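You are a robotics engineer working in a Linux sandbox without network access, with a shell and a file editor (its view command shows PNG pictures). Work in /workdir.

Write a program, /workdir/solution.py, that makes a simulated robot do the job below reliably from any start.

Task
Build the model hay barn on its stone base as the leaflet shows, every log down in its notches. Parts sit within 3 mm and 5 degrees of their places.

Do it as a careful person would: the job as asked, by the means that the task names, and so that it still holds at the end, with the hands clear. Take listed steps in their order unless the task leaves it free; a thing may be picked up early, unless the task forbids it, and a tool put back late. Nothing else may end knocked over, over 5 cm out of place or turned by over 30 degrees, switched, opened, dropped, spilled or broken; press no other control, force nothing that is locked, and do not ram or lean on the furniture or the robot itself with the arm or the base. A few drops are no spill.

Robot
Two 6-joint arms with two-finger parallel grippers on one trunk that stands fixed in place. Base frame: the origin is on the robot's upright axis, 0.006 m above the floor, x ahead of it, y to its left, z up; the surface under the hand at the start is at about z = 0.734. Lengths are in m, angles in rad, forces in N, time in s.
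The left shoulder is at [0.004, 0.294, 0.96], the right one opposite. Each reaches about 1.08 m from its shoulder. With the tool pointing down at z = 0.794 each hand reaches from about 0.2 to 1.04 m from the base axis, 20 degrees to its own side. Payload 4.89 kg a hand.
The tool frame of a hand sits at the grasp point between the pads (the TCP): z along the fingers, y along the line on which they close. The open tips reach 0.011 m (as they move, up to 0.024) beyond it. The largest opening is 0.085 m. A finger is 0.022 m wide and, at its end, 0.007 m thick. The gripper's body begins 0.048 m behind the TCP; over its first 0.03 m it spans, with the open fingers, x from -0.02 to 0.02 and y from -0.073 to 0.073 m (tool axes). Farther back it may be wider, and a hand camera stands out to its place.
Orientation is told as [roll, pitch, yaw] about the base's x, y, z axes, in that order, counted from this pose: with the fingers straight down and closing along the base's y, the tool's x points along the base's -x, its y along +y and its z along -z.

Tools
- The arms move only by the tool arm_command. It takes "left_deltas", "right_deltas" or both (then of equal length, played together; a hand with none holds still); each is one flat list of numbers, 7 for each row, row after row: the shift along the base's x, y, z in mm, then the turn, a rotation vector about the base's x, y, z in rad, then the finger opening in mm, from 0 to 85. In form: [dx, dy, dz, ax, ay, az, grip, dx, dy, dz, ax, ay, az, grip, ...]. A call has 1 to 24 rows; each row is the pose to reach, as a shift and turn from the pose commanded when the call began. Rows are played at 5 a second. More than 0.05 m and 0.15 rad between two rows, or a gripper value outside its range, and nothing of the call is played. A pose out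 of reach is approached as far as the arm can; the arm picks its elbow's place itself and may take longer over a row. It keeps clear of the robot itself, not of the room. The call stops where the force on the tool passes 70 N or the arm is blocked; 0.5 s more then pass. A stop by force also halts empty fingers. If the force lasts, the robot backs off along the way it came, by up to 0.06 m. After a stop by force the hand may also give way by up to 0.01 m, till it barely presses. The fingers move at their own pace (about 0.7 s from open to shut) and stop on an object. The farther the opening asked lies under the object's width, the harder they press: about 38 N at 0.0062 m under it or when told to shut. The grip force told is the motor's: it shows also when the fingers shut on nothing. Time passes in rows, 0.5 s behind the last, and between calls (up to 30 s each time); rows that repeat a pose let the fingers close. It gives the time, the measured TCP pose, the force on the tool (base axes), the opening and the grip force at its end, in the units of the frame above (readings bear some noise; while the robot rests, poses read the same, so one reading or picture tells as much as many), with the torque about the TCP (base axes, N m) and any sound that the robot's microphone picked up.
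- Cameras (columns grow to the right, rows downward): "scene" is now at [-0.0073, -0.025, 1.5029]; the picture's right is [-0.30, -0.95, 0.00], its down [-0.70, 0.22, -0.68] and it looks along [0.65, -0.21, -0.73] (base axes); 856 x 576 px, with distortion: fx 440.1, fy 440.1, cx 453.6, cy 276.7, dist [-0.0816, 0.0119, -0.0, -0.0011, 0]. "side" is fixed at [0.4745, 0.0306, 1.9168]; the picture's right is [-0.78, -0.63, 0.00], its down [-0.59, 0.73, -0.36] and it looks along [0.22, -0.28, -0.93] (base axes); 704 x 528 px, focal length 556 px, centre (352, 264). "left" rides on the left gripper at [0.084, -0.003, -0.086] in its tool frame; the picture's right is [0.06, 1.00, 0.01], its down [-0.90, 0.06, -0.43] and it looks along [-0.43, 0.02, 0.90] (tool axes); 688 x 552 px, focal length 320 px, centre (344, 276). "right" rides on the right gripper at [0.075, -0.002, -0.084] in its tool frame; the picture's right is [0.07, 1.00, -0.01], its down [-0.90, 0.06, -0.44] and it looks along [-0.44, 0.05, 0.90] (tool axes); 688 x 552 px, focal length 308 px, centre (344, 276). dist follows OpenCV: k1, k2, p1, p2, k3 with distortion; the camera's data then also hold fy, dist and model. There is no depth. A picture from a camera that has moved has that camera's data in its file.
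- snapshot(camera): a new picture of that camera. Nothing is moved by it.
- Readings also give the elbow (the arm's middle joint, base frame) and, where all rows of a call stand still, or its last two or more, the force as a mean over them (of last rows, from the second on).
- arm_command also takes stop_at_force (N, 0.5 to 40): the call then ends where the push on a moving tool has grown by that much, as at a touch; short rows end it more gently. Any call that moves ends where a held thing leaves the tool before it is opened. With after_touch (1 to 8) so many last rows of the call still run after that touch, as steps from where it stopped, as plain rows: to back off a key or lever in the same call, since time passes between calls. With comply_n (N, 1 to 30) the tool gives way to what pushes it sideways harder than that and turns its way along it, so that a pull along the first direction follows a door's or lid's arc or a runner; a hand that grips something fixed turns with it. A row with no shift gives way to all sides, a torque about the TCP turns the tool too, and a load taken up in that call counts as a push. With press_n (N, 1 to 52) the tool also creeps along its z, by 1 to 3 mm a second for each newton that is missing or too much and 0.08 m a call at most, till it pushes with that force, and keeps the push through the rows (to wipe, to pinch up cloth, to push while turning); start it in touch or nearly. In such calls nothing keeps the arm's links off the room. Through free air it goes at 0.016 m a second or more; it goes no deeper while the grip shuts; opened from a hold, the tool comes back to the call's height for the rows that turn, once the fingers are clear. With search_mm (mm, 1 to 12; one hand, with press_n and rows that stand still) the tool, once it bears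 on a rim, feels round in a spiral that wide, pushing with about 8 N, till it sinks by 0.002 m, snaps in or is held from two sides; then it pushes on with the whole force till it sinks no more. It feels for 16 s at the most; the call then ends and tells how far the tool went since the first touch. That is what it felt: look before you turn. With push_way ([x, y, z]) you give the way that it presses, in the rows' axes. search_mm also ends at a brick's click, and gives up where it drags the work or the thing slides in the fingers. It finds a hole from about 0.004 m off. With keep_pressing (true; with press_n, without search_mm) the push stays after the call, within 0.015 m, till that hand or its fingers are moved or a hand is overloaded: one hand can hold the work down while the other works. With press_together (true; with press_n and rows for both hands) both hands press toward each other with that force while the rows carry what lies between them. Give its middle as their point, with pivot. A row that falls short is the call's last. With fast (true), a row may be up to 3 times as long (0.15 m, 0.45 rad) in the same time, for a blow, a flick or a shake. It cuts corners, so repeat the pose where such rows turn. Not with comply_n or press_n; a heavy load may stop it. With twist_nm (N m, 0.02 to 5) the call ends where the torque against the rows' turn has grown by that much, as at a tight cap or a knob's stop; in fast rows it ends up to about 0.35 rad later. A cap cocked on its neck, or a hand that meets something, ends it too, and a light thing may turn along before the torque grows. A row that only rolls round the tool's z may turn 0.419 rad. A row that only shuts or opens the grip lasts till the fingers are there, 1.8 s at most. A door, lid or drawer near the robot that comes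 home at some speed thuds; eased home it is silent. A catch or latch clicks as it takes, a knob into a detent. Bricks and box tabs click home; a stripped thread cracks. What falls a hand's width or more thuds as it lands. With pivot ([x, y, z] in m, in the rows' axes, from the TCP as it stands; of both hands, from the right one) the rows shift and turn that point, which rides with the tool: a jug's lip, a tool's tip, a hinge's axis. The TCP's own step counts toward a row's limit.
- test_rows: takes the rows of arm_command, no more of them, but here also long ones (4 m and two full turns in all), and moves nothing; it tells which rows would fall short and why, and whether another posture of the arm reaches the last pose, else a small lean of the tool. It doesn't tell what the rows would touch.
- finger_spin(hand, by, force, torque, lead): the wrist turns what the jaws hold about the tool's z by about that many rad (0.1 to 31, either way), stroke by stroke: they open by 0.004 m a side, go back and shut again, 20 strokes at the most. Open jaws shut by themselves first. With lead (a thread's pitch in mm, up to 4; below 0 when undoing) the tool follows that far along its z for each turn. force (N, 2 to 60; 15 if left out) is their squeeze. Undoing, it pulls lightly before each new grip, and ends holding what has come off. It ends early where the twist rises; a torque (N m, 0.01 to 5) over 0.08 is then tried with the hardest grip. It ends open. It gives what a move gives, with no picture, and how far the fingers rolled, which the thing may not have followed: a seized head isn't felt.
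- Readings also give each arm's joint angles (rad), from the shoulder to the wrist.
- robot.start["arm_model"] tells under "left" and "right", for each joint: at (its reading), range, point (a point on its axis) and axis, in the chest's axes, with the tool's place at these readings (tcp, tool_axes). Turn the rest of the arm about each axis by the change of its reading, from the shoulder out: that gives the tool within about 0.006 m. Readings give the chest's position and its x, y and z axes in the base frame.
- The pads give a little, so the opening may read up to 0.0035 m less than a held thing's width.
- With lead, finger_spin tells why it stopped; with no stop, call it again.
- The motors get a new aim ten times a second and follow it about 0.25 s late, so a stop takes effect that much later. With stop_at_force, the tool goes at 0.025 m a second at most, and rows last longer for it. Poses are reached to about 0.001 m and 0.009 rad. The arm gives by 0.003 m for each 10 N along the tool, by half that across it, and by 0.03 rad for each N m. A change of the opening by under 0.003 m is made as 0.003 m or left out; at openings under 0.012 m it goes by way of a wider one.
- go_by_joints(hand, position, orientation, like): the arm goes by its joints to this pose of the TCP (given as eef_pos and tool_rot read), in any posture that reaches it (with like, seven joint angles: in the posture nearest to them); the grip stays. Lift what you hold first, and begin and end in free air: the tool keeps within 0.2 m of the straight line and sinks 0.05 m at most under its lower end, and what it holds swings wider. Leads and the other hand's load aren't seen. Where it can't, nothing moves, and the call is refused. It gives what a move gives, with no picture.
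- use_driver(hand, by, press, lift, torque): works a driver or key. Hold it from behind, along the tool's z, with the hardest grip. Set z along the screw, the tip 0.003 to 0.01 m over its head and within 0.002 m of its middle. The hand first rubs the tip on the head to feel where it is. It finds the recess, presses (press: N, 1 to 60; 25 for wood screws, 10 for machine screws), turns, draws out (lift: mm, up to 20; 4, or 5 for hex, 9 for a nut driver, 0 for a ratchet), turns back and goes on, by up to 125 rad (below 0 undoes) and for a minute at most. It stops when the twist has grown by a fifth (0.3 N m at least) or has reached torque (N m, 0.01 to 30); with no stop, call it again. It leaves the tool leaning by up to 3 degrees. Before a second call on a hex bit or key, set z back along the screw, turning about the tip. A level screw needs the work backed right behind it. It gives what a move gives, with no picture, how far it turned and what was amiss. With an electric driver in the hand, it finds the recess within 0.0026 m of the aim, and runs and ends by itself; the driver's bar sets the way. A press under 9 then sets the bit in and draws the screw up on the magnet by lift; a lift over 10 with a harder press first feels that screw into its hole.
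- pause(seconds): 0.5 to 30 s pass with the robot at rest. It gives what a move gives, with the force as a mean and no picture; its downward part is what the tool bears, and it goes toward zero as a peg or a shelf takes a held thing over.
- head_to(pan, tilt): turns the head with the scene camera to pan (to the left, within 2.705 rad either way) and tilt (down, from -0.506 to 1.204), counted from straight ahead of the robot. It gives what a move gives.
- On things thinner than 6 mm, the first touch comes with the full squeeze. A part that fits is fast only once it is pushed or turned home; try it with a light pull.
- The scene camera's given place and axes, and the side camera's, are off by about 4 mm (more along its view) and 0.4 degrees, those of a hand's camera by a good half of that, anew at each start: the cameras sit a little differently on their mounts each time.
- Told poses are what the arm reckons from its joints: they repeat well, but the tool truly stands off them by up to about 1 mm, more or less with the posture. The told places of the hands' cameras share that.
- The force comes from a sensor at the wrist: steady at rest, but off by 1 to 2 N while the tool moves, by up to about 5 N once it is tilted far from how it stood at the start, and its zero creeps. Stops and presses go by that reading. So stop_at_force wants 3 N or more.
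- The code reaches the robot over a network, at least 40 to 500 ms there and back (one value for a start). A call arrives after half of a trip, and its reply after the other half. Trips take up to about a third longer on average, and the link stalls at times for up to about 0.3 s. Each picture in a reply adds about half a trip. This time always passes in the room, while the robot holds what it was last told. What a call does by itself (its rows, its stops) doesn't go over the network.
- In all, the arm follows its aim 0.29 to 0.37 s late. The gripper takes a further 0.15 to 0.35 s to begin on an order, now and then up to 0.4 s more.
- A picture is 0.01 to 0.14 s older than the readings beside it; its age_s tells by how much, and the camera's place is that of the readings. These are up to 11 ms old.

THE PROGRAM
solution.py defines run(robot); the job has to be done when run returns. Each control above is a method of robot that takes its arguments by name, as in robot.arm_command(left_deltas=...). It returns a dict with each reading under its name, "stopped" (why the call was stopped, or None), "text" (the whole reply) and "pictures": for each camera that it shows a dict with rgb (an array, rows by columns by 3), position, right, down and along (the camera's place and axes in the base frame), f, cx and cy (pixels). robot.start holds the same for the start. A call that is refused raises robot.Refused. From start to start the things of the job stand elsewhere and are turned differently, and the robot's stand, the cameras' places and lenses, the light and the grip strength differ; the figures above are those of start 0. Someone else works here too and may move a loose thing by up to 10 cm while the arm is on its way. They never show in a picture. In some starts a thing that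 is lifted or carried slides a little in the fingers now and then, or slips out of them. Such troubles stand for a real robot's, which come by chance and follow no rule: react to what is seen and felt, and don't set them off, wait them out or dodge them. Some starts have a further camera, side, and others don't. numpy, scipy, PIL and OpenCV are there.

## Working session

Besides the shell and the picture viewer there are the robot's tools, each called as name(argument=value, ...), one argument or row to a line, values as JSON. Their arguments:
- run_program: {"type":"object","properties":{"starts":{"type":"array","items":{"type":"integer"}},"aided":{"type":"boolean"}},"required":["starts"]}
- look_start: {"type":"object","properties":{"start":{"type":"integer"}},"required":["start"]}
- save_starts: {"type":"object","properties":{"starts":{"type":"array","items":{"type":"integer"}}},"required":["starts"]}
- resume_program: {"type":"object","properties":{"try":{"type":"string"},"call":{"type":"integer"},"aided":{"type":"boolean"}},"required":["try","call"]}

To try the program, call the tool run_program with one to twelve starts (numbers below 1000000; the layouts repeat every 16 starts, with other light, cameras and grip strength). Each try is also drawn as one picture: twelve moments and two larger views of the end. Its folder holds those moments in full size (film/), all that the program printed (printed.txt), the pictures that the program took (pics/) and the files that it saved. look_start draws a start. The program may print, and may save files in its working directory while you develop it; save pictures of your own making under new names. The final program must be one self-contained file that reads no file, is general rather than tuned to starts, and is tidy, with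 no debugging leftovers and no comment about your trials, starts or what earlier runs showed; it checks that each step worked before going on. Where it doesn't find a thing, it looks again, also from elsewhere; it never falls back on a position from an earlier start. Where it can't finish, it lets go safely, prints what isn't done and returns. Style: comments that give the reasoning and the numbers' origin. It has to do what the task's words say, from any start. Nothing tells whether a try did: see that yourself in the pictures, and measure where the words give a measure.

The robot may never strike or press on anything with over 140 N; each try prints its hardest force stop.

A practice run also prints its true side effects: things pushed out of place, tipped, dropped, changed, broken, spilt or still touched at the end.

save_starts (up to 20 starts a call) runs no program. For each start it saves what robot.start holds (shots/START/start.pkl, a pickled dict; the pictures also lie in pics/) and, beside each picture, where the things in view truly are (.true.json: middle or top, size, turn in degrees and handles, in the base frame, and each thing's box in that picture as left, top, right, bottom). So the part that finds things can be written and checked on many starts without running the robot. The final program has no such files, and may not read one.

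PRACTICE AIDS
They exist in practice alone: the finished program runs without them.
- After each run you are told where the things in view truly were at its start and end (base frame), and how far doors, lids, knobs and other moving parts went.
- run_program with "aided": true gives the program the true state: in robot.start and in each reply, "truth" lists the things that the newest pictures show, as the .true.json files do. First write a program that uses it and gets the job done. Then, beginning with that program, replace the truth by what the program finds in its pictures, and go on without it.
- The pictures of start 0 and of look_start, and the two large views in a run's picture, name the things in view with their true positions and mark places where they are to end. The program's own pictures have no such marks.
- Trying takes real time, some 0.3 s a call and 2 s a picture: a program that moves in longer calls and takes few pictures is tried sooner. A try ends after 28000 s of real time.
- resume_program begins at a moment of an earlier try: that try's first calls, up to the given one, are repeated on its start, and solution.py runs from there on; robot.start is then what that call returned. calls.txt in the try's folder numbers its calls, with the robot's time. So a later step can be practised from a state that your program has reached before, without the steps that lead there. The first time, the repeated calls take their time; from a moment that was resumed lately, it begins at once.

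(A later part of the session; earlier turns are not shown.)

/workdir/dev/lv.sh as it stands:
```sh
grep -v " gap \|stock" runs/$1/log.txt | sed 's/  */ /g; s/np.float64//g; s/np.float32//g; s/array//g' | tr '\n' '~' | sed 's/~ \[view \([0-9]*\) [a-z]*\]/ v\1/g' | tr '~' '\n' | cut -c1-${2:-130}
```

run_program(
  starts=[423,424,425,426,427,428,429,430],
)

```text
start 423: the program ran to its end; ended at 660 s after 300 calls; force stops 0; side effects: none; picture: runs/028_start423/film.png
truly, at the start (base frame, m): barn base middle [0.598, -0.173, 0.766], turned -18.0 degrees; short log middle [1.018, -0.519, 0.761], turned 180.0 degrees; short log middle [0.741, -0.007, 0.761], turned -179.0 degrees; long log middle [0.966, -0.468, 0.761], turned 10.0 degrees; long log middle [0.724, -0.37, 0.761], turned 10.0 degrees; short log middle [0.694, 0.176, 0.761], turned -166.0 degrees; short log middle [0.726, 0.11, 0.761], turned 7.0 degrees; long log middle [0.741, -0.311, 0.761], turned 15.0 degrees; long log middle [0.883, -0.634, 0.761], turned 180.0 degrees; short log middle [0.659, -0.434, 0.761], turned -5.0 degrees; short log middle [0.728, -0.478, 0.761], turned 4.0 degrees; long log middle [0.732, -0.532, 0.761], turned -168.0 degrees; long log middle [0.711, 0.059, 0.761], turned 13.0 degrees; long log middle [0.828, -0.581, 0.761], turned 179.0 degrees; gable middle [0.597, 0.233, 0.772], turned -1.0 degrees; roof panel middle [0.928, 0.184, 0.76], turned 34.0 degrees
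truly, at the end (base frame, m): barn base middle [0.598, -0.173, 0.766], turned -18.0 degrees; short log middle [0.661, -0.194, 0.828], turned -108.0 degrees; short log middle [0.661, -0.194, 0.782], turned -108.0 degrees; long log middle [0.597, -0.174, 0.884], turned -18.0 degrees; long log middle [0.584, -0.216, 0.816], turned -18.0 degrees; short log middle [0.535, -0.154, 0.828], turned -108.0 degrees; short log middle [0.535, -0.153, 0.805], turned 72.0 degrees; long log middle [0.585, -0.216, 0.794], turned -18.0 degrees; long log middle [0.611, -0.132, 0.839], turned 162.0 degrees; short log middle [0.535, -0.153, 0.782], turned 72.0 degrees; short log middle [0.661, -0.194, 0.805], turned 72.0 degrees; long log middle [0.611, -0.132, 0.816], turned 162.0 degrees; long log middle [0.612, -0.132, 0.794], turned -18.0 degrees; long log middle [0.584, -0.216, 0.839], turned 162.0 degrees; gable middle [0.534, -0.154, 0.862], turned -108.0 degrees; roof panel middle [0.58, -0.225, 0.877], turned -18.0 degrees
The barn is built.

start 424: the program ran to its end; ended at 611 s after 316 calls; force stops 0; side effects: none; picture: runs/028_start424/film.png
truly, at the start (base frame, m): barn base middle [0.7, -0.203, 0.754], turned -154.0 degrees; short log middle [0.964, -0.623, 0.749], turned -147.0 degrees; short log middle [0.932, -0.492, 0.749], turned 168.0 degrees; long log middle [0.594, -0.667, 0.749], turned -179.0 degrees; long log middle [0.722, -0.414, 0.749], turned 14.0 degrees; short log middle [0.604, -0.606, 0.749], turned 175.0 degrees; short log middle [0.67, 0.035, 0.749], turned 1.0 degrees; long log middle [0.826, -0.338, 0.749], turned -2.0 degrees; long log middle [0.651, 0.141, 0.749], turned 3.0 degrees; short log middle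 [0.753, -0.497, 0.749], turned -172.0 degrees; short log middle [0.673, -0.559, 0.749], turned -16.0 degrees; long log middle [0.767, -0.67, 0.749], turned 60.0 degrees; long log middle [0.67, 0.089, 0.749], turned -175.0 degrees; long log middle [0.727, -0.045, 0.749], turned 9.0 degrees; gable middle [0.73, 0.331, 0.76], turned -167.0 degrees; roof panel middle [1.022, 0.129, 0.748], turned -162.0 degrees
truly, at the end (base frame, m): barn base middle [0.7, -0.203, 0.754], turned -154.0 degrees; short log middle [0.759, -0.175, 0.816], turned 115.0 degrees; short log middle [0.76, -0.175, 0.793], turned 115.0 degrees; long log middle [0.719, -0.243, 0.827], turned -154.0 degrees; long log middle [0.719, -0.243, 0.804], turned 25.0 degrees; short log middle [0.64, -0.232, 0.816], turned 115.0 degrees; short log middle [0.641, -0.231, 0.77], turned -64.0 degrees; long log middle [0.719, -0.243, 0.782], turned 25.0 degrees; long log middle [0.681, -0.164, 0.827], turned 26.0 degrees; short log middle [0.76, -0.174, 0.77], turned 116.0 degrees; short log middle [0.641, -0.232, 0.793], turned -65.0 degrees; long log middle [0.7, -0.204, 0.872], turned -154.0 degrees; long log middle [0.681, -0.163, 0.804], turned -155.0 degrees; long log middle [0.681, -0.163, 0.782], turned 25.0 degrees; gable middle [0.76, -0.175, 0.85], turned 116.0 degrees; roof panel middle [0.677, -0.155, 0.865], turned -154.0 degrees
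the short log is 2.6 mm off its place
The barn is built.

start 425: the program ran to its end; ended at 702 s after 346 calls; force stops 0; side effects: none; picture: runs/028_start425/film.png
truly, at the start (base frame, m): barn base middle [0.641, -0.212, 0.755], turned 75.0 degrees; short log middle [0.662, -0.482, 0.749], turned -7.0 degrees; short log middle [0.879, -0.74, 0.749], turned 160.0 degrees; long log middle [0.792, -0.677, 0.749], turned 4.0 degrees; long log middle [0.867, -0.618, 0.749], turned -17.0 degrees; short log middle [0.841, -0.468, 0.749], turned -68.0 degrees; short log middle [0.613, -0.402, 0.749], turned -178.0 degrees; long log middle [0.644, -0.756, 0.749], turned 163.0 degrees; long log middle [0.717, 0.106, 0.749], turned -6.0 degrees; short log middle [0.747, 0.005, 0.749], turned -176.0 degrees; short log middle [0.767, 0.058, 0.749], turned -4.0 degrees; long log middle [0.693, -0.547, 0.749], turned -1.0 degrees; long log middle [0.556, -0.649, 0.749], turned -9.0 degrees; long log middle [0.745, -0.065, 0.749], turned -9.0 degrees; gable middle [0.796, 0.155, 0.761], turned -12.0 degrees; roof panel middle [0.991, 0.118, 0.748], turned -129.0 degrees
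truly, at the end (base frame, m): barn base middle [0.641, -0.212, 0.755], turned 75.0 degrees; short log middle [0.624, -0.275, 0.794], turned -15.0 degrees; short log middle [0.658, -0.147, 0.816], turned 165.0 degrees; long log middle [0.599, -0.2, 0.828], turned 75.0 degrees; long log middle [0.683, -0.222, 0.828], turned 75.0 degrees; short log middle [0.624, -0.275, 0.816], turned -15.0 degrees; short log middle [0.624, -0.276, 0.771], turned 165.0 degrees; long log middle [0.641, -0.21, 0.873], turned -105.0 degrees; long log middle [0.599, -0.2, 0.782], turned -105.0 degrees; short log middle [0.658, -0.148, 0.771], turned 165.0 degrees; short log middle [0.658, -0.148, 0.794], turned -15.0 degrees; long log middle [0.684, -0.223, 0.805], turned 75.0 degrees; long log middle [0.598, -0.2, 0.805], turned 75.0 degrees; long log middle [0.684, -0.223, 0.782], turned 75.0 degrees; gable middle [0.658, -0.147, 0.85], turned -15.0 degrees; roof panel middle [0.589, -0.197, 0.866], turned 75.0 degrees
The barn is built.

start 426: the program ran to its end; ended at 725 s after 366 calls; force stops 0; side effects: none; picture: runs/028_start426/film.png
truly, at the start (base frame, m): barn base middle [0.612, 0.061, 0.747], turned 13.0 degrees; short log middle [0.998, -0.243, 0.742], turned -14.0 degrees; short log middle [0.533, -0.251, 0.742], turned 179.0 degrees; long log middle [0.773, -0.465, 0.742], turned -156.0 degrees; long log middle [0.852, -0.178, 0.742], turned -81.0 degrees; short log middle [0.665, 0.406, 0.742], turned 3.0 degrees; short log middle [0.72, -0.406, 0.742], turned 9.0 degrees; long log middle [0.711, -0.131, 0.742], turned -3.0 degrees; long log middle [1.033, -0.432, 0.742], turned 174.0 degrees; short log middle [0.696, -0.179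, 0.742], turned -9.0 degrees; short log middle [0.687, 0.225, 0.742], turned 180.0 degrees; long log middle [0.673, 0.338, 0.742], turned 9.0 degrees; long log middle [0.689, 0.271, 0.742], turned -1.0 degrees; long log middle [0.738, -0.299, 0.742], turned -163.0 degrees; gable middle [0.513, 0.302, 0.753], turned 78.0 degrees; roof panel middle [0.883, 0.397, 0.741], turned 92.0 degrees
truly, at the end (base frame, m): barn base middle [0.612, 0.061, 0.747], turned 13.0 degrees; short log middle [0.677, 0.075, 0.808], turned 103.0 degrees; short log middle [0.548, 0.046, 0.786], turned 102.0 degrees; long log middle [0.603, 0.104, 0.82], turned -168.0 degrees; long log middle [0.622, 0.018, 0.82], turned 12.0 degrees; short log middle [0.677, 0.075, 0.786], turned -78.0 degrees; short log middle [0.548, 0.047, 0.808], turned 103.0 degrees; long log middle [0.622, 0.018, 0.774], turned 12.0 degrees; long log middle [0.612, 0.061, 0.865], turned -168.0 degrees; short log middle [0.548, 0.047, 0.763], turned -77.0 degrees; short log middle [0.677, 0.076, 0.763], turned 103.0 degrees; long log middle [0.603, 0.104, 0.797], turned 13.0 degrees; long log middle [0.603, 0.104, 0.774], turned 12.0 degrees; long log middle [0.623, 0.018, 0.797], turned -167.0 degrees; gable middle [0.548, 0.047, 0.842], turned 103.0 degrees; roof panel middle [0.6, 0.113, 0.858], turned 12.0 degrees
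the long log doesn't lie as it did
a long log slipped out
The barn is built.

start 427: the program ran to its end; ended at 896 s after 392 calls; force stops 0; side effects: none; picture: runs/028_start427/film.png
truly, at the start (base frame, m): barn base middle [0.654, -0.172, 0.759], turned -179.0 degrees; short log middle [0.984, -0.525, 0.754], turned 13.0 degrees; short log middle [0.778, -0.593, 0.754], turned -34.0 degrees; long log middle [0.777, -0.381, 0.754], turned 20.0 degrees; long log middle [0.81, -0.296, 0.754], turned 0.0 degrees; short log middle [0.691, 0.079, 0.754], turned -170.0 degrees; short log middle [0.619, -0.648, 0.754], turned 96.0 degrees; long log middle [1.059, -0.375, 0.754], turned -179.0 degrees; long log middle [0.744, 0.205, 0.754], turned 9.0 degrees; short log middle [0.964, -0.607, 0.754], turned 20.0 degrees; short log middle [0.682, 0.019, 0.754], turned 0.0 degrees; long log middle [0.699, 0.131, 0.754], turned 10.0 degrees; long log middle [1.041, -0.452, 0.754], turned 1.0 degrees; long log middle [0.76, -0.482, 0.754], turned -156.0 degrees; gable middle [0.749, 0.283, 0.765], turned 23.0 degrees; roof panel middle [0.966, 0.284, 0.753], turned -105.0 degrees
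truly, at the end (base frame, m): barn base middle [0.654, -0.172, 0.759], turned -179.0 degrees; short log middle [0.72, -0.171, 0.82], turned 91.0 degrees; short log middle [0.72, -0.171, 0.798], turned 91.0 degrees; long log middle [0.654, -0.171, 0.877], turned -179.0 degrees; long log middle [0.655, -0.215, 0.786], turned 1.0 degrees; short log middle [0.588, -0.173, 0.775], turned 91.0 degrees; short log middle [0.588, -0.173, 0.798], turned -89.0 degrees; long log middle [0.653, -0.128, 0.832], turned -179.0 degrees; long log middle [0.653, -0.128, 0.809], turned 1.0 degrees; short log middle [0.588, -0.173, 0.82], turned 91.0 degrees; short log middle [0.72, -0.171, 0.775], turned -89.0 degrees; long log middle [0.653, -0.128, 0.786], turned 1.0 degrees; long log middle [0.655, -0.216, 0.832], turned 1.0 degrees; long log middle [0.654, -0.216, 0.809], turned -179.0 degrees; gable middle [0.72, -0.17, 0.854], turned 91.0 degrees; roof panel middle [0.655, -0.225, 0.87], turned -179.0 degrees
the fingers didn't get hold of the long log
a long log slipped out
a gable slipped out
The barn is built.

start 428: the program ran to its end; ended at 815 s after 335 calls; force stops 0; side effects: none; picture: runs/028_start428/film.png
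truly, at the start (base frame, m): barn base middle [0.768, -0.139, 0.749], turned -105.0 degrees; short log middle [0.894, -0.574, 0.743], turned 69.0 degrees; short log middle [0.773, 0.056, 0.743], turned 178.0 degrees; long log middle [1.025, -0.42, 0.743], turned -29.0 degrees; long log middle [0.692, -0.37, 0.743], turned 165.0 degrees; short log middle [0.686, 0.125, 0.743], turned 26.0 degrees; short log middle [0.569, -0.494, 0.743], turned 25.0 degrees; long log middle [0.688, -0.31, 0.743], turned -13.0 degrees; long log middle [0.831, 0.2, 0.743], turned -8.0 degrees; short log middle [0.918, -0.459, 0.743], turned 5.0 degrees; short log middle [0.722, -0.467, 0.743], turned -10.0 degrees; long log middle [0.823, 0.367, 0.743], turned -180.0 degrees; long log middle [1.09, -0.543, 0.743], turned -151.0 degrees; long log middle [0.715, -0.556, 0.743], turned 177.0 degrees; gable middle [0.882, 0.242, 0.754], turned -5.0 degrees; roof panel middle [0.973, 0.038, 0.742], turned -91.0 degrees
truly, at the end (base frame, m): barn base middle [0.768, -0.139, 0.749], turned -105.0 degrees; short log middle [0.784, -0.074, 0.81], turned -14.0 degrees; short log middle [0.785, -0.075, 0.765], turned 165.0 degrees; long log middle [0.811, -0.15, 0.822], turned 75.0 degrees; long log middle [0.81, -0.15, 0.776], turned -105.0 degrees; short log middle [0.784, -0.075, 0.788], turned -15.0 degrees; short log middle [0.751, -0.202, 0.81], turned -15.0 degrees; long log middle [0.725, -0.127, 0.776], turned 75.0 degrees; long log middle [0.725, -0.127, 0.799], turned -105.0 degrees; short log middle [0.751, -0.203, 0.788], turned -15.0 degrees; short log middle [0.751, -0.202, 0.765], turned -15.0 degrees; long log middle [0.725, -0.127, 0.822], turned 75.0 degrees; long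 log middle [0.769, -0.139, 0.867], turned -105.0 degrees; long log middle [0.81, -0.149, 0.799], turned -105.0 degrees; gable middle [0.785, -0.075, 0.844], turned -15.0 degrees; roof panel middle [0.82, -0.153, 0.86], turned -105.0 degrees
The barn is built.

start 429: the program ran to its end; ended at 683 s after 319 calls; force stops 0; side effects: none; picture: runs/028_start429/film.png
truly, at the start (base frame, m): barn base middle [0.656, -0.274, 0.763], turned -5.0 degrees; short log middle [0.843, -0.522, 0.758], turned 50.0 degrees; short log middle [0.724, 0.074, 0.758], turned 3.0 degrees; long log middle [0.648, -0.629, 0.758], turned 8.0 degrees; long log middle [0.661, -0.502, 0.758], turned -18.0 degrees; short log middle [0.65, -0.565, 0.758], turned 2.0 degrees; short log middle [0.559, -0.736, 0.758], turned -132.0 degrees; long log middle [0.589, -0.407, 0.758], turned -16.0 degrees; long log middle [0.829, -0.749, 0.758], turned 148.0 degrees; short log middle [0.937, -0.7, 0.758], turned -86.0 degrees; short log middle [0.712, -0.855, 0.758], turned 3.0 degrees; long log middle [0.709, -0.007, 0.758], turned -10.0 degrees; long log middle [0.714, -0.05, 0.758], turned -11.0 degrees; long log middle [0.745, -0.138, 0.758], turned -11.0 degrees; gable middle [0.747, 0.144, 0.769], turned -12.0 degrees; roof panel middle [0.969, 0.021, 0.757], turned -41.0 degrees
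truly, at the end (base frame, m): barn base middle [0.656, -0.274, 0.763], turned -5.0 degrees; short log middle [0.721, -0.28, 0.802], turned 85.0 degrees; short log middle [0.59, -0.268, 0.78], turned -95.0 degrees; long log middle [0.652, -0.318, 0.836], turned -5.0 degrees; long log middle [0.652, -0.318, 0.814], turned -5.0 degrees; short log middle [0.721, -0.28, 0.78], turned 85.0 degrees; short log middle [0.59, -0.269, 0.802], turned 85.0 degrees; long log middle [0.652, -0.318, 0.791], turned -5.0 degrees; long log middle [0.655, -0.274, 0.881], turned 175.0 degrees; short log middle [0.59, -0.268, 0.825], turned 85.0 degrees; short log middle [0.721, -0.279, 0.825], turned 85.0 degrees; long log middle [0.659, -0.23, 0.836], turned -5.0 degrees; long log middle [0.659, -0.23, 0.814], turned -5.0 degrees; long log middle [0.659, -0.231, 0.791], turned -5.0 degrees; gable middle [0.59, -0.269, 0.859], turned -95.0 degrees; roof panel middle [0.651, -0.328, 0.875], turned -5.0 degrees
The barn is built.

start 430: the program ran to its end; ended at 617 s after 301 calls; force stops 0; side effects: none; picture: runs/028_start430/film.png
truly, at the start (base frame, m): barn base middle [0.603, -0.153, 0.755], turned 3.0 degrees; short log middle [0.691, 0.137, 0.75], turned 9.0 degrees; short log middle [0.739, -0.437, 0.75], turned -16.0 degrees; long log middle [0.512, -0.51, 0.75], turned -5.0 degrees; long log middle [0.702, -0.362, 0.75], turned -18.0 degrees; short log middle [0.855, -0.644, 0.75], turned 87.0 degrees; short log middle [0.706, -0.576, 0.75], turned -16.0 degrees; long log middle [0.724, -0.296, 0.75], turned -8.0 degrees; long log middle [0.688, 0.182, 0.75], turned 4.0 degrees; short log middle [0.931, -0.376, 0.75], turned -10.0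 degrees; short log middle [0.715, -0.501, 0.75], turned -2.0 degrees; long log middle [0.909, -0.527, 0.75], turned 167.0 degrees; long log middle [0.716, 0.069, 0.75], turned 9.0 degrees; long log middle [0.721, -0.004, 0.75], turned -2.0 degrees; gable middle [0.695, 0.284, 0.761], turned -19.0 degrees; roof panel middle [0.905, 0.134, 0.749], turned -105.0 degrees
truly, at the end (base frame, m): barn base middle [0.603, -0.153, 0.755], turned 3.0 degrees; short log middle [0.669, -0.15, 0.771], turned -87.0 degrees; short log middle [0.537, -0.156, 0.771], turned 93.0 degrees; long log middle [0.604, -0.198, 0.828], turned 2.0 degrees; long log middle [0.605, -0.197, 0.805], turned 3.0 degrees; short log middle [0.537, -0.156, 0.817], turned -88.0 degrees; short log middle [0.669, -0.151, 0.817], turned 92.0 degrees; long log middle [0.605, -0.197, 0.783], turned 3.0 degrees; long log middle [0.6, -0.11, 0.828], turned 2.0 degrees; short log middle [0.669, -0.15, 0.794], turned 93.0 degrees; short log middle [0.537, -0.156, 0.794], turned 93.0 degrees; long log middle [0.602, -0.154, 0.873], turned -178.0 degrees; long log middle [0.601, -0.109, 0.805], turned 2.0 degrees; long log middle [0.601, -0.109, 0.783], turned 3.0 degrees; gable middle [0.668, -0.15, 0.851], turned -88.0 degrees; roof panel middle [0.605, -0.207, 0.867], turned 3.0 degrees
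The barn is built.
```

```bash
cd /workdir && sh dev/lv.sh 028_start424 150 | grep -B12 -A22 "off its place"; cat dev/lean.py; python dev/lean.py $(ls runs | grep ^028)
```

```text
 done [-0.3 -0.3 0.8 -0.6 -0.4 0.2] 0.92 1.4
short log right (0, 0, 0, 0) [ 674. -559.] seat 216.1 v39
 pick False True [ 0.2 -0.3 0.1 -0. -0. 0. ] [0.83, 0.65, 0.56, 0.5]
 gripped 228.1 22.0 [-0.1 -0.3 0.7] v40
 held [-0.5 0.1 0.7 0.1 -0.3 0.1] 0.86 22.0 v41
 held [-0.1 -0. 0.1 -0. 0. -0. ] 0.75 22.0
 held [-0. -0.1 0.1 -0.1 0. -0. ] 0.74 22.0
 base [ 0.1 0. -0. 0. ] 0.92 True lean [ 0.6 -0.3 -0.3 0.2] 0.84
 down [ 0.4 0. 0.8 0.1 0.1 -0. ] [ 0.4 -0.3 1.5]
 shift [-0.9 -0.5 -0. ] [ 0.3 -0.4 0.5] [0.4 0.1 0.9] v42
 base [ 0.1 -0.1 0. 0. ] 0.91 True lean [ 0.2 -0.4 -0.1 0.1] 0.84
 done [-0.7 -0.4 2. 0.1 0.6 -0. ] 0.78 2.6
!! the short log is 2.6 mm off its place v43
base [ 700.4 -202.6 737.8 0. 0.1 25.6] 0.83 v44 v45 v46 v47 v48
studied [ 700.2 -202.2 737.5] 12 6 []
short log right (0, 0, 0, 0) [ 932. -492.] seat 254.6 v49
 pick False True [ 0.2 -0.2 -0.1 -0. -0. 0.3] [0.86, 0.67, 0.53, 0.52]
 gripped 268.7 22.0 [-0.2 0.2 0.9] v50
 held [-0.3 0.1 -0. 0.2 0.1 0. ] 0.85 22.0 v51
 held [-0.8 -0.1 0.8 -0.3 0.4 -0.1] 0.76 22.0
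 held [-0.8 -0.3 0.8 -0.8 0.4 -0.1] 0.77 22.0
 base [-0.2 -0.1 0. 0.1] 0.92 True lean [-0.3 -0.3 0. 0.1] 0.87
 down [-0.5 0.2 4.3 0.1 0.2 -0.1] [0.3 0.8 0.3] v52
 held [ 0.8 0. -0.7 0. -0.2 0. ] 0.83 22.0
 push [ 0.7 0.4 0.3 -0.3 0.1 -0.2] [-0.7 0.8 6.9]
 shift [ 1. 0.2 -0. ] [-0.9 -0.3 0.3] [0.6 0.1 8.7] v53
 base [0.1 0.1 0. 0. ] 0.95 True lean [ 0.2 -0.4 0.1 -0.1] 0.84
 done [-0.8 0. 0.4 0.3 -0.1 -0.2] 0.87 0.9
long log right (0, 0, 0, 0) [ 723. -414.] seat 286.1 v54
 pick False True [0. 0.4 0.6 0. 0. 0.1] [0.82, 0.64, 0.93, 0.76]
 gripped 297.4 22.0 [-0.2 0.4 0.5] v55
 held [ 0.5 0.1 0.5 0.7 -0.3 -0. ] 0.93 22.0 v56
 held [-0. 0. 0.2 0.1 0.2 0. ] 0.92 22.0
 base [-0.1 -0.3 -0. -0. ] 0.82 True lean [-0.5 -0.7 0.1 -0.1] 0.89
 down [-0.1 -0.1 0.3 0.2 0.3 0.1] [0.1 1. 1.9]
import re,sys
import numpy as np
def nums(s): return [float(x) for x in re.findall(r'-?\d+\.\d*',s)]
for run in sys.argv[1:]:
    print(run);line=''
    for l in open(f'/workdir/runs/{run}/log.txt'):
        n=nums(l)
        if ' seat ' in l and not l.startswith('!!'):
            if 'L' in line[2:]: print(line)
            line=l[0]+l.split()[2 if l[0]!='g' else 1][0].upper()
        elif l.startswith('  base'): line+=(' B%+.1f%+.1f'%(n[0],n[1]) if 'True' in l else ' '*10)+' L%+.1f%+.1f%+.1f y%+.1f'%tuple(n[5:9])
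        elif l.startswith('  down'): line+=' D%+.1f%+.1f%+.1f'%tuple(n[:3])
        elif l.startswith('  push'): line+=' P%+.1f'%n[2]
        elif l.startswith('  done'): line+=' E%.1f'%n[-1]
    print(line)
028_start423
sR B+0.0-0.0 L-0.1+0.0+0.3 y-0.0 D-0.2+0.1+0.3 B-0.1+0.0 L-0.1+0.1+0.1 y-0.0 E0.5
sR B+0.0+0.4 L+0.0+0.4-0.0 y-0.0 D+0.4+0.1+0.5 B+0.1+0.1 L+0.1+0.2+0.2 y+0.0 E0.4
lR B+0.1-0.4 L-0.0-0.2+0.2 y-0.2 D-0.4+0.3+0.5 B+0.2-0.1 L-0.2+0.0+0.2 y-0.1 E1.1
lR B-0.0+0.3 L-0.5+0.1+0.3 y-0.1 D-0.0+0.4+0.2 B-0.1-0.1 L-0.4+0.3+0.2 y-0.0 E0.8
sR B-0.0-0.1 L-0.5+0.2-0.4 y-0.2 D-0.3+0.0+0.9 B+0.1-0.2 L-0.1-0.0-0.3 y-0.1 E1.0
sR B-0.1+0.3 L-0.9+0.5-0.1 y-0.2 D+0.4-0.3+4.1 P+0.7 B-0.4+0.1 L-1.1+0.3+0.1 y-0.4 E0.6
lR B+0.4-0.2 L+0.1+0.2+0.5 y-0.1 D+0.0+0.3+0.5 B-0.1-0.0 L-0.4+0.4+0.4 y-0.1 E0.9
lR B+0.0+0.0 L-0.3+0.2+0.4 y-0.1 D-0.1-0.1+0.3 B+0.1+0.1 L-0.2+0.3+0.5 y-0.1 E0.8
sR B-0.3+0.0 L-0.8+0.5+0.2 y-0.0 D+0.1+0.1+0.9 B-0.1+0.1 L-0.5+0.5+0.0 y-0.1 E0.9
sR B+0.6-0.1 L-0.0+0.1+0.2 y-0.1 D+0.3-0.0+0.5 B-0.1-0.2 L-0.9+0.1+0.1 y-0.1 E0.8
lR B+0.0+0.1 L-0.6+0.3+0.2 y-0.0 D+0.4+0.4+0.6 B+0.1+0.2 L-0.4+0.5+0.4 y-0.1 E0.8
lR B-0.2+0.0 L-0.7+0.4+0.3 y-0.0 D-0.1+0.3+3.1 P+0.2 B-0.1+0.1 L-0.4+0.3+0.4 y-0.0 E0.7
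gL B-0.2-0.2 L-0.6+0.1+0.3 y-0.1 D+0.4+0.1+0.4 B-0.0-0.1 L+0.1+0.1+0.4 y-0.2 E0.6
gL           L-0.7-0.1+0.5 y-0.1 D-0.0-0.1+0.0 B+0.5-0.2 L-0.4+0.1+0.3 y-0.1 E1.0
lR B+0.1+0.2 L+0.1+0.1+0.8 y-0.3 D+0.2-0.2-0.0 B-0.1+0.3 L-0.2+0.3+0.8 y-0.2 E1.0
rR           L-0.1+1.0+0.6 y-0.2 D+0.1-0.2+0.2           L+0.1+0.5+1.1 y-0.2 E1.0
rL           L-0.4-0.2+0.1 y-0.1 D-0.1+0.1-0.2 B-0.4+0.1 L-0.1+0.4+0.1 y-0.0 E0.5
028_start424
sL B-0.2-0.1 L-0.2-0.1+0.1 y-0.0 D-0.3+0.3+0.6 B-0.0-0.0 L-0.0-0.0+0.1 y-0.0 E0.6
sR B+0.1+0.2 L+0.1+0.2+0.2 y-0.0 D-0.0-0.1+0.0 B+0.0+0.1 L+0.1+0.1+0.2 y-0.0 E0.9
lR B-0.1-0.2 L+0.3+0.3+0.1 y+0.1 D+0.1-0.3+3.1 P+0.0 B-0.1-0.0 L+0.3+0.3+0.1 y+0.0 E1.3
lR B+0.1+0.2 L+0.6+0.4+0.2 y+0.1 D+0.3-0.3+3.3 P-0.1 B+0.1+0.0 L+0.5+0.2-0.1 y+0.1 E1.4
sR B+0.1+0.0 L+0.6-0.3-0.3 y+0.2 D+0.4+0.0+0.8 B+0.1-0.1 L+0.2-0.4-0.1 y+0.1 E2.6
sR B-0.2-0.1 L-0.3-0.3+0.0 y+0.1 D-0.5+0.2+4.3 P+0.3 B+0.1+0.1 L+0.2-0.4+0.1 y-0.1 E0.9
lR B-0.1-0.3 L-0.5-0.7+0.1 y-0.1 D-0.1-0.1+0.3 B+0.1-0.0 L-0.2-0.6+0.3 y+0.0 E1.6
lR B+0.1-0.1 L-0.1-0.6+0.3 y+0.1 D-0.1+0.0+0.2 B-0.1-0.1 L-0.2-0.7+0.3 y-0.1 E1.1
sR B-0.2+0.3 L+0.3-0.2+0.1 y+0.1 D-0.2+0.3+0.6 B+0.2-0.1 L-0.1-0.7-0.1 y+0.0 E1.6
sR B+0.1+0.3 L-0.7-0.4+0.1 y-0.0 D+0.6+0.2+3.0 P+0.4 B+0.1+0.1 L-0.3-0.4+0.1 y-0.0 E0.9
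lR B-0.2-0.1 L-0.9-0.3+0.3 y-0.1 D-0.2-0.2+0.3 B-0.1-0.0 L-1.0-0.3+0.1 y-0.1 E1.0
lR B+0.0-0.1 L-0.7-0.4+0.3 y-0.1 D+0.3+0.1-0.0 B+0.2-0.1 L-0.6-0.2+0.1 y-0.1 E1.6
gL B-0.3+0.3 L-0.9-0.1+0.9 y-0.2 D+0.6-0.0-0.0 B+0.1+0.0 L-0.4-0.1+0.5 y-0.2 E0.9
gL B-0.2+0.1 L-0.6-0.0+0.2 y-0.3 D+0.5-0.3+0.6 B-0.1+0.1 L-0.1+0.3-0.0 y+0.0 E0.9
lR B+0.3-0.2 L+0.3+1.1+0.7 y+0.1 D+0.4-0.1+0.0 B-0.0-0.3 L-0.4+0.2+0.7 y+0.1 E1.5
rR           L-0.1+0.6+0.4 y+0.2 D+0.2+0.3-0.4           L-0.6-0.5+0.2 y+0.2 E0.6
rL           L-0.1-1.9+0.2 y+0.2 D-1.1-0.3+1.1           L-0.0-1.6+0.4 y+0.1 E1.7
028_start425
sR B+0.0+0.2 L-0.1+0.2+0.2 y+0.1 D-0.1-0.2-0.1 B-0.1+0.1 L-0.2+0.1+0.2 y+0.1 E0.5
sL B+0.0+0.3 L+0.1+0.4+0.3 y-0.1 D+0.8-0.1+0.6 B-0.1-0.3 L-0.1-0.2+0.5 y-0.1 E0.8
lR B+0.0-0.2 L+0.1-0.6+0.1 y+0.1 D-0.3-0.2+3.3 P-0.0 B-0.1+0.1 L+0.4-0.5+0.3 y+0.1 E1.0
lL B-0.1-0.5 L+0.2-0.5+0.2 y-0.1 D-0.1+0.5+1.0 B-0.1-0.1 L+0.3-0.4-0.0 y-0.0 E0.7
sR B+0.2+0.2 L+0.2+0.3+0.9 y+0.1 D-0.4-0.2-0.2 B+0.1+0.3 L+0.7-0.1+0.4 y+0.4 E1.1
sL B-0.0+0.3 L-0.1-0.0+0.5 y+0.3 D-0.3+0.0+0.8 B+0.1+0.4 L+0.6+0.0+0.3 y+0.3 E0.9
lR B+0.0-0.4 L-0.1-1.7+0.5 y+0.2 D+0.3+0.0+2.9 P+0.0 B+0.1+0.1 L+0.4-0.7+0.5 y+0.5 E1.4
lR B-0.0-0.3 L+0.2-0.5+0.3 y+0.5 D-0.3-0.0-0.0 B+0.1-0.1 L+0.7-0.2+0.6 y+0.3 E1.0
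sR B+0.1+0.1 L+0.8+0.4+0.8 y+0.4 D-0.1-0.8-0.2 B-0.0-0.1 L+0.5+0.1+0.5 y+0.5 E1.1
sR B-0.2+0.3 L+0.6+0.5+0.2 y+0.6 D-0.1+0.3+3.1 P-0.1 B-0.2-0.1 L+0.7-0.1+0.1 y+0.4 E1.3
lR B+0.2-0.1 L+0.3-0.8+0.5 y+0.4 D-0.4-0.1-0.1 B-0.1-0.3 L+0.1-0.6+0.6 y+0.3 E0.9
lR B-0.0-0.1 L+0.1+0.1+0.5 y+0.3 D-0.3+0.2-0.0 B+0.0+0.0 L+0.4+0.2+0.6 y+0.1 E0.9
gL B+0.3+0.6 L+0.6+0.5+0.1 y+0.2 D-0.1+0.0+1.3 B+0.1-0.0 L+0.2-0.0-0.0 y+0.1 E1.0
gL B+0.4-0.3 L+0.8-0.3+0.3 y+0.2 D+0.4-0.8+1.3 B-0.0-0.1 L+1.0-0.0+0.1 y+0.1 E1.4
lR B-0.3+0.1 L+0.8+0.4+0.3 y+0.3 D-0.6+0.3+4.8 P+0.2 B-0.0+0.0 L+1.3-0.1+0.4 y+0.2 E1.3
rR           L+1.6+0.2+0.5 y+0.2 D-0.6-0.0-0.7           L+1.3-0.2+0.5 y+0.2 E1.1
rL           L+1.1-1.0+0.1 y+0.0 D+0.1+0.6-0.1 B-0.2-0.2 L+0.7-0.3+0.6 y+0.0 E0.9
028_start426
sL B+0.2-0.0 L+0.1-0.0-0.1 y-0.1 D-0.2+0.0+0.4 B-0.2+0.1 L-0.2+0.1-0.1 y-0.1 E0.5
sL B-0.1-0.4 L-0.1-0.3+0.2 y-0.0 D-0.3+0.5-0.1 B-0.0-0.1 L-0.1-0.1+0.0 y-0.0 E0.6
lR B-0.3-0.1 L+0.2+0.3+0.2 y+0.2 D+0.1+0.3+3.4 P+0.7 B+0.7-0.1 L+0.5+0.4-0.1 y+0.1 E1.1
lL B-0.3+0.2 L+0.2+0.5-0.1 y-0.2 D+0.1-0.4+0.4 B-0.2-0.2 L+0.0+0.4+0.1 y+0.0 E1.6
sL B+0.2-0.0 L-0.5+0.5+0.7 y-0.1 D-0.1+0.1+1.9 B+0.1-0.0 L+0.0+0.1-0.2 y+0.3 E0.7
sL B-0.2+0.5 L-0.3+0.6-0.0 y+0.2 D+0.0+0.1+0.3 B-0.2+0.2 L-0.1+0.0-0.3 y+0.0 E0.7
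lL B+0.0-0.2 L+0.3-0.6+0.2 y-0.0 D+0.5-0.0+3.7 P-0.2 B+0.2-0.2 L+0.8-0.8+0.0 y-0.1 E0.6
lR B-0.1-0.2 L+0.4-0.7+0.1 y+0.2 D-0.5-0.3+0.3 B+0.0+0.1 L+0.4-0.4+0.1 y-0.1 E1.1
sR B+0.2+0.1 L+0.3-0.2+0.1 y-0.1 D-0.7+0.3+0.5 B+0.1+0.1 L+0.3-0.2-0.2 y-0.0 E0.6
sR B-0.1-0.1 L+0.5-0.4+0.1 y+0.1 D-0.6+0.5+3.3 P+0.4 B-0.0-0.6 L+0.8-0.8-0.3 y+0.1 E1.4
lR B-0.1+0.4 L+0.9+0.2-0.0 y+0.0 D+0.0+0.1+0.4 B-0.0+0.0 L+0.7+0.2+0.0 y-0.1 E1.0
lR B+0.2+0.1 L+0.7-0.1-0.0 y-0.2 D+0.5-0.0+0.6 B+0.0+0.0 L+0.1+0.1+0.1 y+0.1 E1.2
gR B-0.0+0.2 L+0.1+0.4-0.5 y+0.1 D-0.0+0.4+5.2 P+0.2 B-0.1-0.1 L+0.3-0.2-0.0 y-0.0 E0.8
gL B-0.1+0.3 L+0.6-0.0+0.1 y-0.4 D-0.2+0.3+0.1 B+0.1-0.0 L+1.1-0.3+0.1 y-0.4 E1.0
lL B-0.2-0.3 L+0.7-0.5+0.3 y-0.2 D+0.1+0.2+0.2 B+0.0-0.3 L+0.6-0.2+0.4 y-0.1 E1.1
rL           L+0.8+0.7+0.0 y-0.2 D+0.3-0.1-0.1           L+0.3-0.2+0.7 y-0.2 E0.5
rL B+0.2+0.4 L+0.3-0.2-0.1 y-0.2 D+0.7-0.5-0.2 B+0.0+0.0 L+0.2-0.6+0.1 y-0.3 E0.9
028_start427
sL B+0.0+0.0 L+0.0+0.0-0.1 y+0.0 D-0.3-0.0+0.3 B+0.0+0.0 L+0.0+0.0-0.1 y+0.0 E0.5
sL B+0.0-0.1 L+0.0-0.1-0.1 y-0.0 D+0.1-0.0+0.1 B-0.1-0.0 L-0.1-0.0-0.1 y-0.0 E0.5
lR B-0.1-0.0 L-0.2-0.1+0.2 y+0.0 D-0.0+0.2+0.2 B+0.1+0.1 L-0.0+0.0+0.1 y+0.1 E1.1
lR B+0.1+0.1 L-0.1-0.2+0.2 y+0.1 D+0.3-0.3+0.4 B+0.0-0.1 L-0.1-0.2+0.0 y+0.1 E0.7
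sR B+0.1+0.3 L+0.4+0.0-0.2 y+0.2 D-0.3-0.2+0.3 B+0.1+0.1 L+0.5-0.2-0.4 y+0.2 E1.0
sR B+0.1+0.0 L+0.2-0.3+0.1 y+0.1 D-0.5-0.2+0.2 B-0.1+0.3 L-0.1-0.0+0.0 y+0.2 E0.7
lR B-0.0-0.5 L+0.2-0.5+0.2 y+0.3 D+0.2+0.3+0.2 B-0.1+0.0 L+0.0-0.3+0.4 y+0.3 E1.4
lL B+0.1+0.0 L+0.1-0.2+0.3 y+0.3 D-0.2+0.4+0.2 B+0.2+0.2 L+0.0+0.2+0.4 y+0.0 E1.4
sR B-0.2+0.4 L-0.3+0.7+0.3 y+0.2 D+0.4+0.3+0.4 B-0.2-0.1 L-0.2+0.2+0.3 y-0.0 E0.6
sR B+0.1+0.3 L+0.4+0.6+0.5 y+0.0 D+0.3+0.1-0.1 B-0.0-0.1 L+0.2+0.0+0.5 y+0.0 E0.8
lR B-0.1-0.3 L+0.3-0.6+0.3 y+0.2 D+0.2-0.5+0.1 B-0.1-0.2 L+0.2-0.3+0.3 y+0.2 E0.7
lR B+0.1-0.1 L+0.3-0.3+0.1 y+0.2 D+0.1-0.3+0.1 B+0.1-0.1 L+0.4-0.4+0.1 y+0.2 E0.6
gL B-0.3-0.1 L-0.5+0.2-0.0 y+0.1 D+0.6-0.6+0.6 B+0.1-0.3 L-0.1+0.2-0.4 y+0.2 E0.5
gR B-0.1+0.7 L+0.1+0.4-0.2 y+0.3 D-0.4+0.1+0.8 B+0.2+0.5 L+0.1+0.2+0.0 y+0.3 E1.0
lR B-0.3-0.2 L-0.3-0.0+0.5 y+0.0 D+0.2-0.1+0.4 B+0.1-0.2 L+0.0-0.1+0.3 y+0.1 E0.8
rR           L-0.1+0.1+0.4 y+0.1 D-0.4-0.2-0.7           L+0.0-0.3+0.3 y+0.1 E0.7
rL           L-0.6-0.8+0.4 y+0.2 D+0.1-0.5-0.5           L-0.3-0.6+0.3 y+0.3 E1.0
028_start428
sL B+0.0+0.0 L-0.1-0.1-0.3 y+0.1 D+0.1+0.4+0.6 B-0.0-0.0 L-0.1-0.1-0.3 y+0.0 E0.2
sR B-0.2-0.4 L-0.3-0.3+0.1 y-0.1 D-0.4+0.2+0.1 B-0.0-0.3 L-0.0-0.2+0.0 y-0.1 E0.7
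lR B-0.3+0.1 L-0.7+0.8+0.2 y+0.1 D-0.2-0.2-0.1 B-0.0-0.1 L-0.1+0.2+0.1 y-0.2 E0.7
lR B+0.3+0.0 L+0.0+0.1+0.3 y-0.1 D-0.0+0.2+2.5 B+0.4+0.2 L-0.1-0.2+0.3 y-0.2 E1.0
sR B-0.3+0.1 L-0.3-0.0-0.2 y+0.2 D+0.0+0.1+0.7 B-0.1+0.1 L+0.1+0.1-0.0 y+0.2 E1.8
sR B-0.1-0.1 L-0.4-0.0+0.2 y+0.2 D+0.0+0.2-0.0 B+0.0-0.3 L-0.2-0.2+0.3 y+0.1 E2.1
lL B+0.0+0.0 L-0.4+0.2+0.3 y+0.3 D-0.5-0.1+0.4 B-0.0+0.1 L-0.5+0.4+0.3 y+0.2 E1.1
lR B-0.3-0.3 L-1.0+0.3+0.4 y+0.1 D-0.1-0.1-0.1 B+0.0+0.1 L-0.4+0.5+0.3 y+0.3 E1.0
sR B+0.2+0.0 L-0.2+0.4+0.7 y+0.0 D+0.0+0.3-0.6 B+0.1-0.1 L-0.4+0.3+0.4 y+0.0 E1.8
sR B-0.2+0.4 L-0.5+0.8+0.1 y+0.1 D+0.5+0.1+0.3 B-0.1+0.5 L-0.3+0.9-0.0 y+0.1 E1.2
lL B+0.3+0.2 L-0.4+0.4+0.2 y+0.3 D+0.4-0.1+0.4 B-0.0-0.2 L-0.8+0.4+0.1 y+0.1 E1.5
lR B+0.2-0.7 L-0.9+0.1+0.4 y-0.1 D-0.5-0.1+0.0 B-0.2+0.0 L+0.1+1.0+0.6 y+0.2 E1.2
gL B+0.2+0.4 L+0.6+1.3+0.3 y-0.1 D+0.4-0.3+0.5 B+0.1+0.2 L+0.9+1.1+0.2 y+0.0 E1.0
gL B+0.1+0.0 L+0.1+1.0+0.3 y-0.1 D+0.0-0.0+0.2 B-0.1-0.0 L+0.0+0.7+0.1 y+0.1 E0.3
lR B-0.2-0.4 L-0.2+0.2+0.6 y-0.1 D+0.0+0.1+3.1 P-0.4 B-0.1-0.1 L-0.2+0.2+0.3 y-0.1 E1.1
rR           L-0.1+0.0-0.3 y-0.1 D+0.0+0.3-0.6 B+0.0-0.1 L-0.0-0.4-0.0 y+0.0 E1.2
rR           L+0.5-0.4+0.5 y+0.0 D+0.5+0.6-0.3           L+0.1-1.2+0.8 y+0.1 E1.9
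028_start429
sR B-0.0+0.3 L-0.1+0.3+0.2 y-0.1 D+0.2-0.4-0.5 B-0.0+0.1 L-0.1+0.1+0.3 y-0.1 E0.3
sL B-0.3-0.3 L-0.3-0.3+0.1 y+0.2 D+0.2-0.1+0.6 B+0.1-0.3 L+0.1-0.3-0.0 y+0.1 E0.4
lR B+0.0+0.3 L+0.1+0.5+0.1 y-0.1 D+0.1+0.3-0.1 B-0.1-0.0 L+0.0+0.3+0.0 y-0.0 E0.9
lR B+0.1-0.0 L+0.3+0.2-0.1 y+0.0 D+0.2+0.7-0.0 B+0.1-0.0 L+0.3+0.3-0.2 y+0.0 E0.6
sR B+0.0+0.3 L-0.2+0.6+0.5 y+0.1 D-0.3-0.3+2.6 P-0.6 B+0.3+0.1 L+0.2+0.7+0.6 y+0.1 E0.7
sR B-0.2+0.1 L+0.3+0.7+0.1 y+0.1 D-0.4-0.0-0.0 B-0.2+0.1 L-0.0+0.6-0.1 y+0.1 E1.3
lR B-0.1-0.1 L+0.4-0.1+0.3 y+0.4 D-0.1-0.4-0.0 B+0.1-0.1 L+0.6+0.2+0.2 y+0.4 E1.5
lR B+0.1-0.5 L+0.6-0.1+0.1 y+0.4 D-0.2-0.1+0.1 B-0.0-0.0 L+0.6+0.4+0.1 y+0.4 E1.4
sR B+0.1+0.2 L+0.4+0.5+0.2 y+0.6 D+0.2+0.4-0.1 B+0.2+0.1 L+0.4+0.6+0.2 y+0.5 E0.8
sR B-0.3+0.3 L+0.2+1.0-0.0 y+0.5 D-0.2+0.1-0.1 B-0.2+0.3 L-0.1+0.4-0.2 y+0.1 E0.7
lR B+0.1-0.4 L+0.3-1.0+0.1 y+0.5 D-0.1+0.4+0.3 B+0.1-0.2 L+0.1-0.1+0.0 y+0.5 E1.2
lR B-0.0-0.0 L-0.2-0.1+0.1 y+0.5 D-0.1-0.1+0.1 B-0.1-0.2 L+0.1+0.1+0.0 y+0.1 E1.2
gL B-0.0-0.4 L+0.0-0.0-0.2 y+0.7 D+0.2+0.0+5.0 P+0.8 B+0.2-0.2 L+0.2-0.4-0.1 y+0.6 E0.8
gR B+0.3+0.6 L+0.4+0.1-0.1 y+0.6 D+0.5+0.3+2.5 B+0.1+0.2 L+0.2+0.1+0.1 y+0.2 E1.1
lR           L+0.1+0.1+0.3 y+0.2 D-0.1+0.2-0.2 B-0.2-0.1 L+0.1+0.2+0.2 y+0.2 E1.0
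rR           L-0.1+0.1+0.2 y+0.3 D-0.0+0.0-0.6           L-0.1+0.4+0.0 y+0.3 E1.1
rR           L+0.3+0.9+0.5 y+0.2 D-0.4+0.2-0.5 B-0.0+0.2 L+0.2+0.6+0.6 y+0.3 E0.8
028_start430
sL B-0.1+0.1 L-0.0+0.1+0.1 y+0.1 D+0.5+0.2+0.7 B-0.1-0.0 L-0.1-0.0+0.1 y+0.0 E0.6
sR B+0.4-0.3 L+0.4-0.4+0.1 y-0.1 D-0.0+0.2+0.5 B+0.2-0.1 L+0.2-0.1+0.2 y-0.1 E0.7
lR B-0.1-0.1 L-0.1+0.4+0.2 y+0.1 D+0.7-0.1+2.7 P+0.4 B-0.2-0.0 L+0.1+0.6+0.1 y+0.2 E0.9
lR B+0.0-0.3 L+0.2+0.2+0.1 y+0.2 D-0.8-0.7+0.4 B+0.1-0.0 L+0.4+0.2+0.1 y+0.1 E1.0
sR B+0.0+0.2 L+0.4+0.9+0.4 y+0.0 D+0.1+0.2+0.5 B-0.1+0.1 L+0.2+0.6+0.5 y+0.1 E0.8
sR B+0.1-0.2 L+0.4+0.3+0.2 y+0.1 D-0.4-0.1+0.7 B+0.1+0.2 L+0.6+0.7+0.3 y+0.1 E1.0
lR B-0.4-0.1 L+0.3+0.5-0.1 y-0.2 D-0.3+0.2+0.9 B+0.1-0.0 L+0.6+0.6-0.0 y-0.1 E1.1
lR B-0.1+0.0 L+0.4+0.2-0.1 y-0.1 D+0.5+0.3+3.4 P+0.9 B+0.2-0.3 L+0.7-0.3+0.2 y-0.2 E1.2
sR B+0.2+0.1 L+0.7+0.0+1.0 y-0.3 D-0.1+0.2-0.0 B-0.1+0.0 L+0.6-0.1+0.8 y-0.3 E1.0
sR B+0.2-0.1 L+0.3-0.2+0.7 y-0.2 D+0.1-0.0+0.0 B+0.0+0.1 L+0.1+0.0+0.7 y-0.2 E1.0
lR B-0.2+0.1 L+0.3-0.3-0.0 y-0.2 D+0.3-0.0+0.8 B-0.3-0.0 L+0.0-0.2+0.1 y-0.3 E0.8
lR B-0.1-0.1 L+0.3+0.1+0.3 y-0.3 D+0.5+0.2+0.5 B+0.0+0.1 L+0.3+0.2+0.1 y-0.4 E1.0
gL B-0.4+0.4 L-0.2+0.0+0.5 y-0.2 D-0.0-0.2+0.3 B-0.1+0.0 L-0.0-0.5+0.3 y-0.3 E0.9
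gL B+0.3+0.3 L-0.1-0.1+0.2 y-0.5 D+0.9-0.2+0.6 B+0.1+0.2 L-0.5-0.3+0.2 y-0.4 E1.4
lR B+0.2-0.5 L-0.5-0.7+0.6 y-0.5 D+0.3-0.3+3.8 P+0.2 B-0.0-0.1 L-0.6-0.3+0.4 y-0.5 E1.4
rR           L-0.7-0.4+0.4 y-0.5 D-0.3+0.5-0.7 B-0.2+0.1 L-1.0-0.6+0.3 y-0.5 E1.3
rL           L-0.1+0.4+0.4 y-0.1 D+0.5-0.1-0.3           L-0.4-0.0+0.4 y-0.1 E0.5
```

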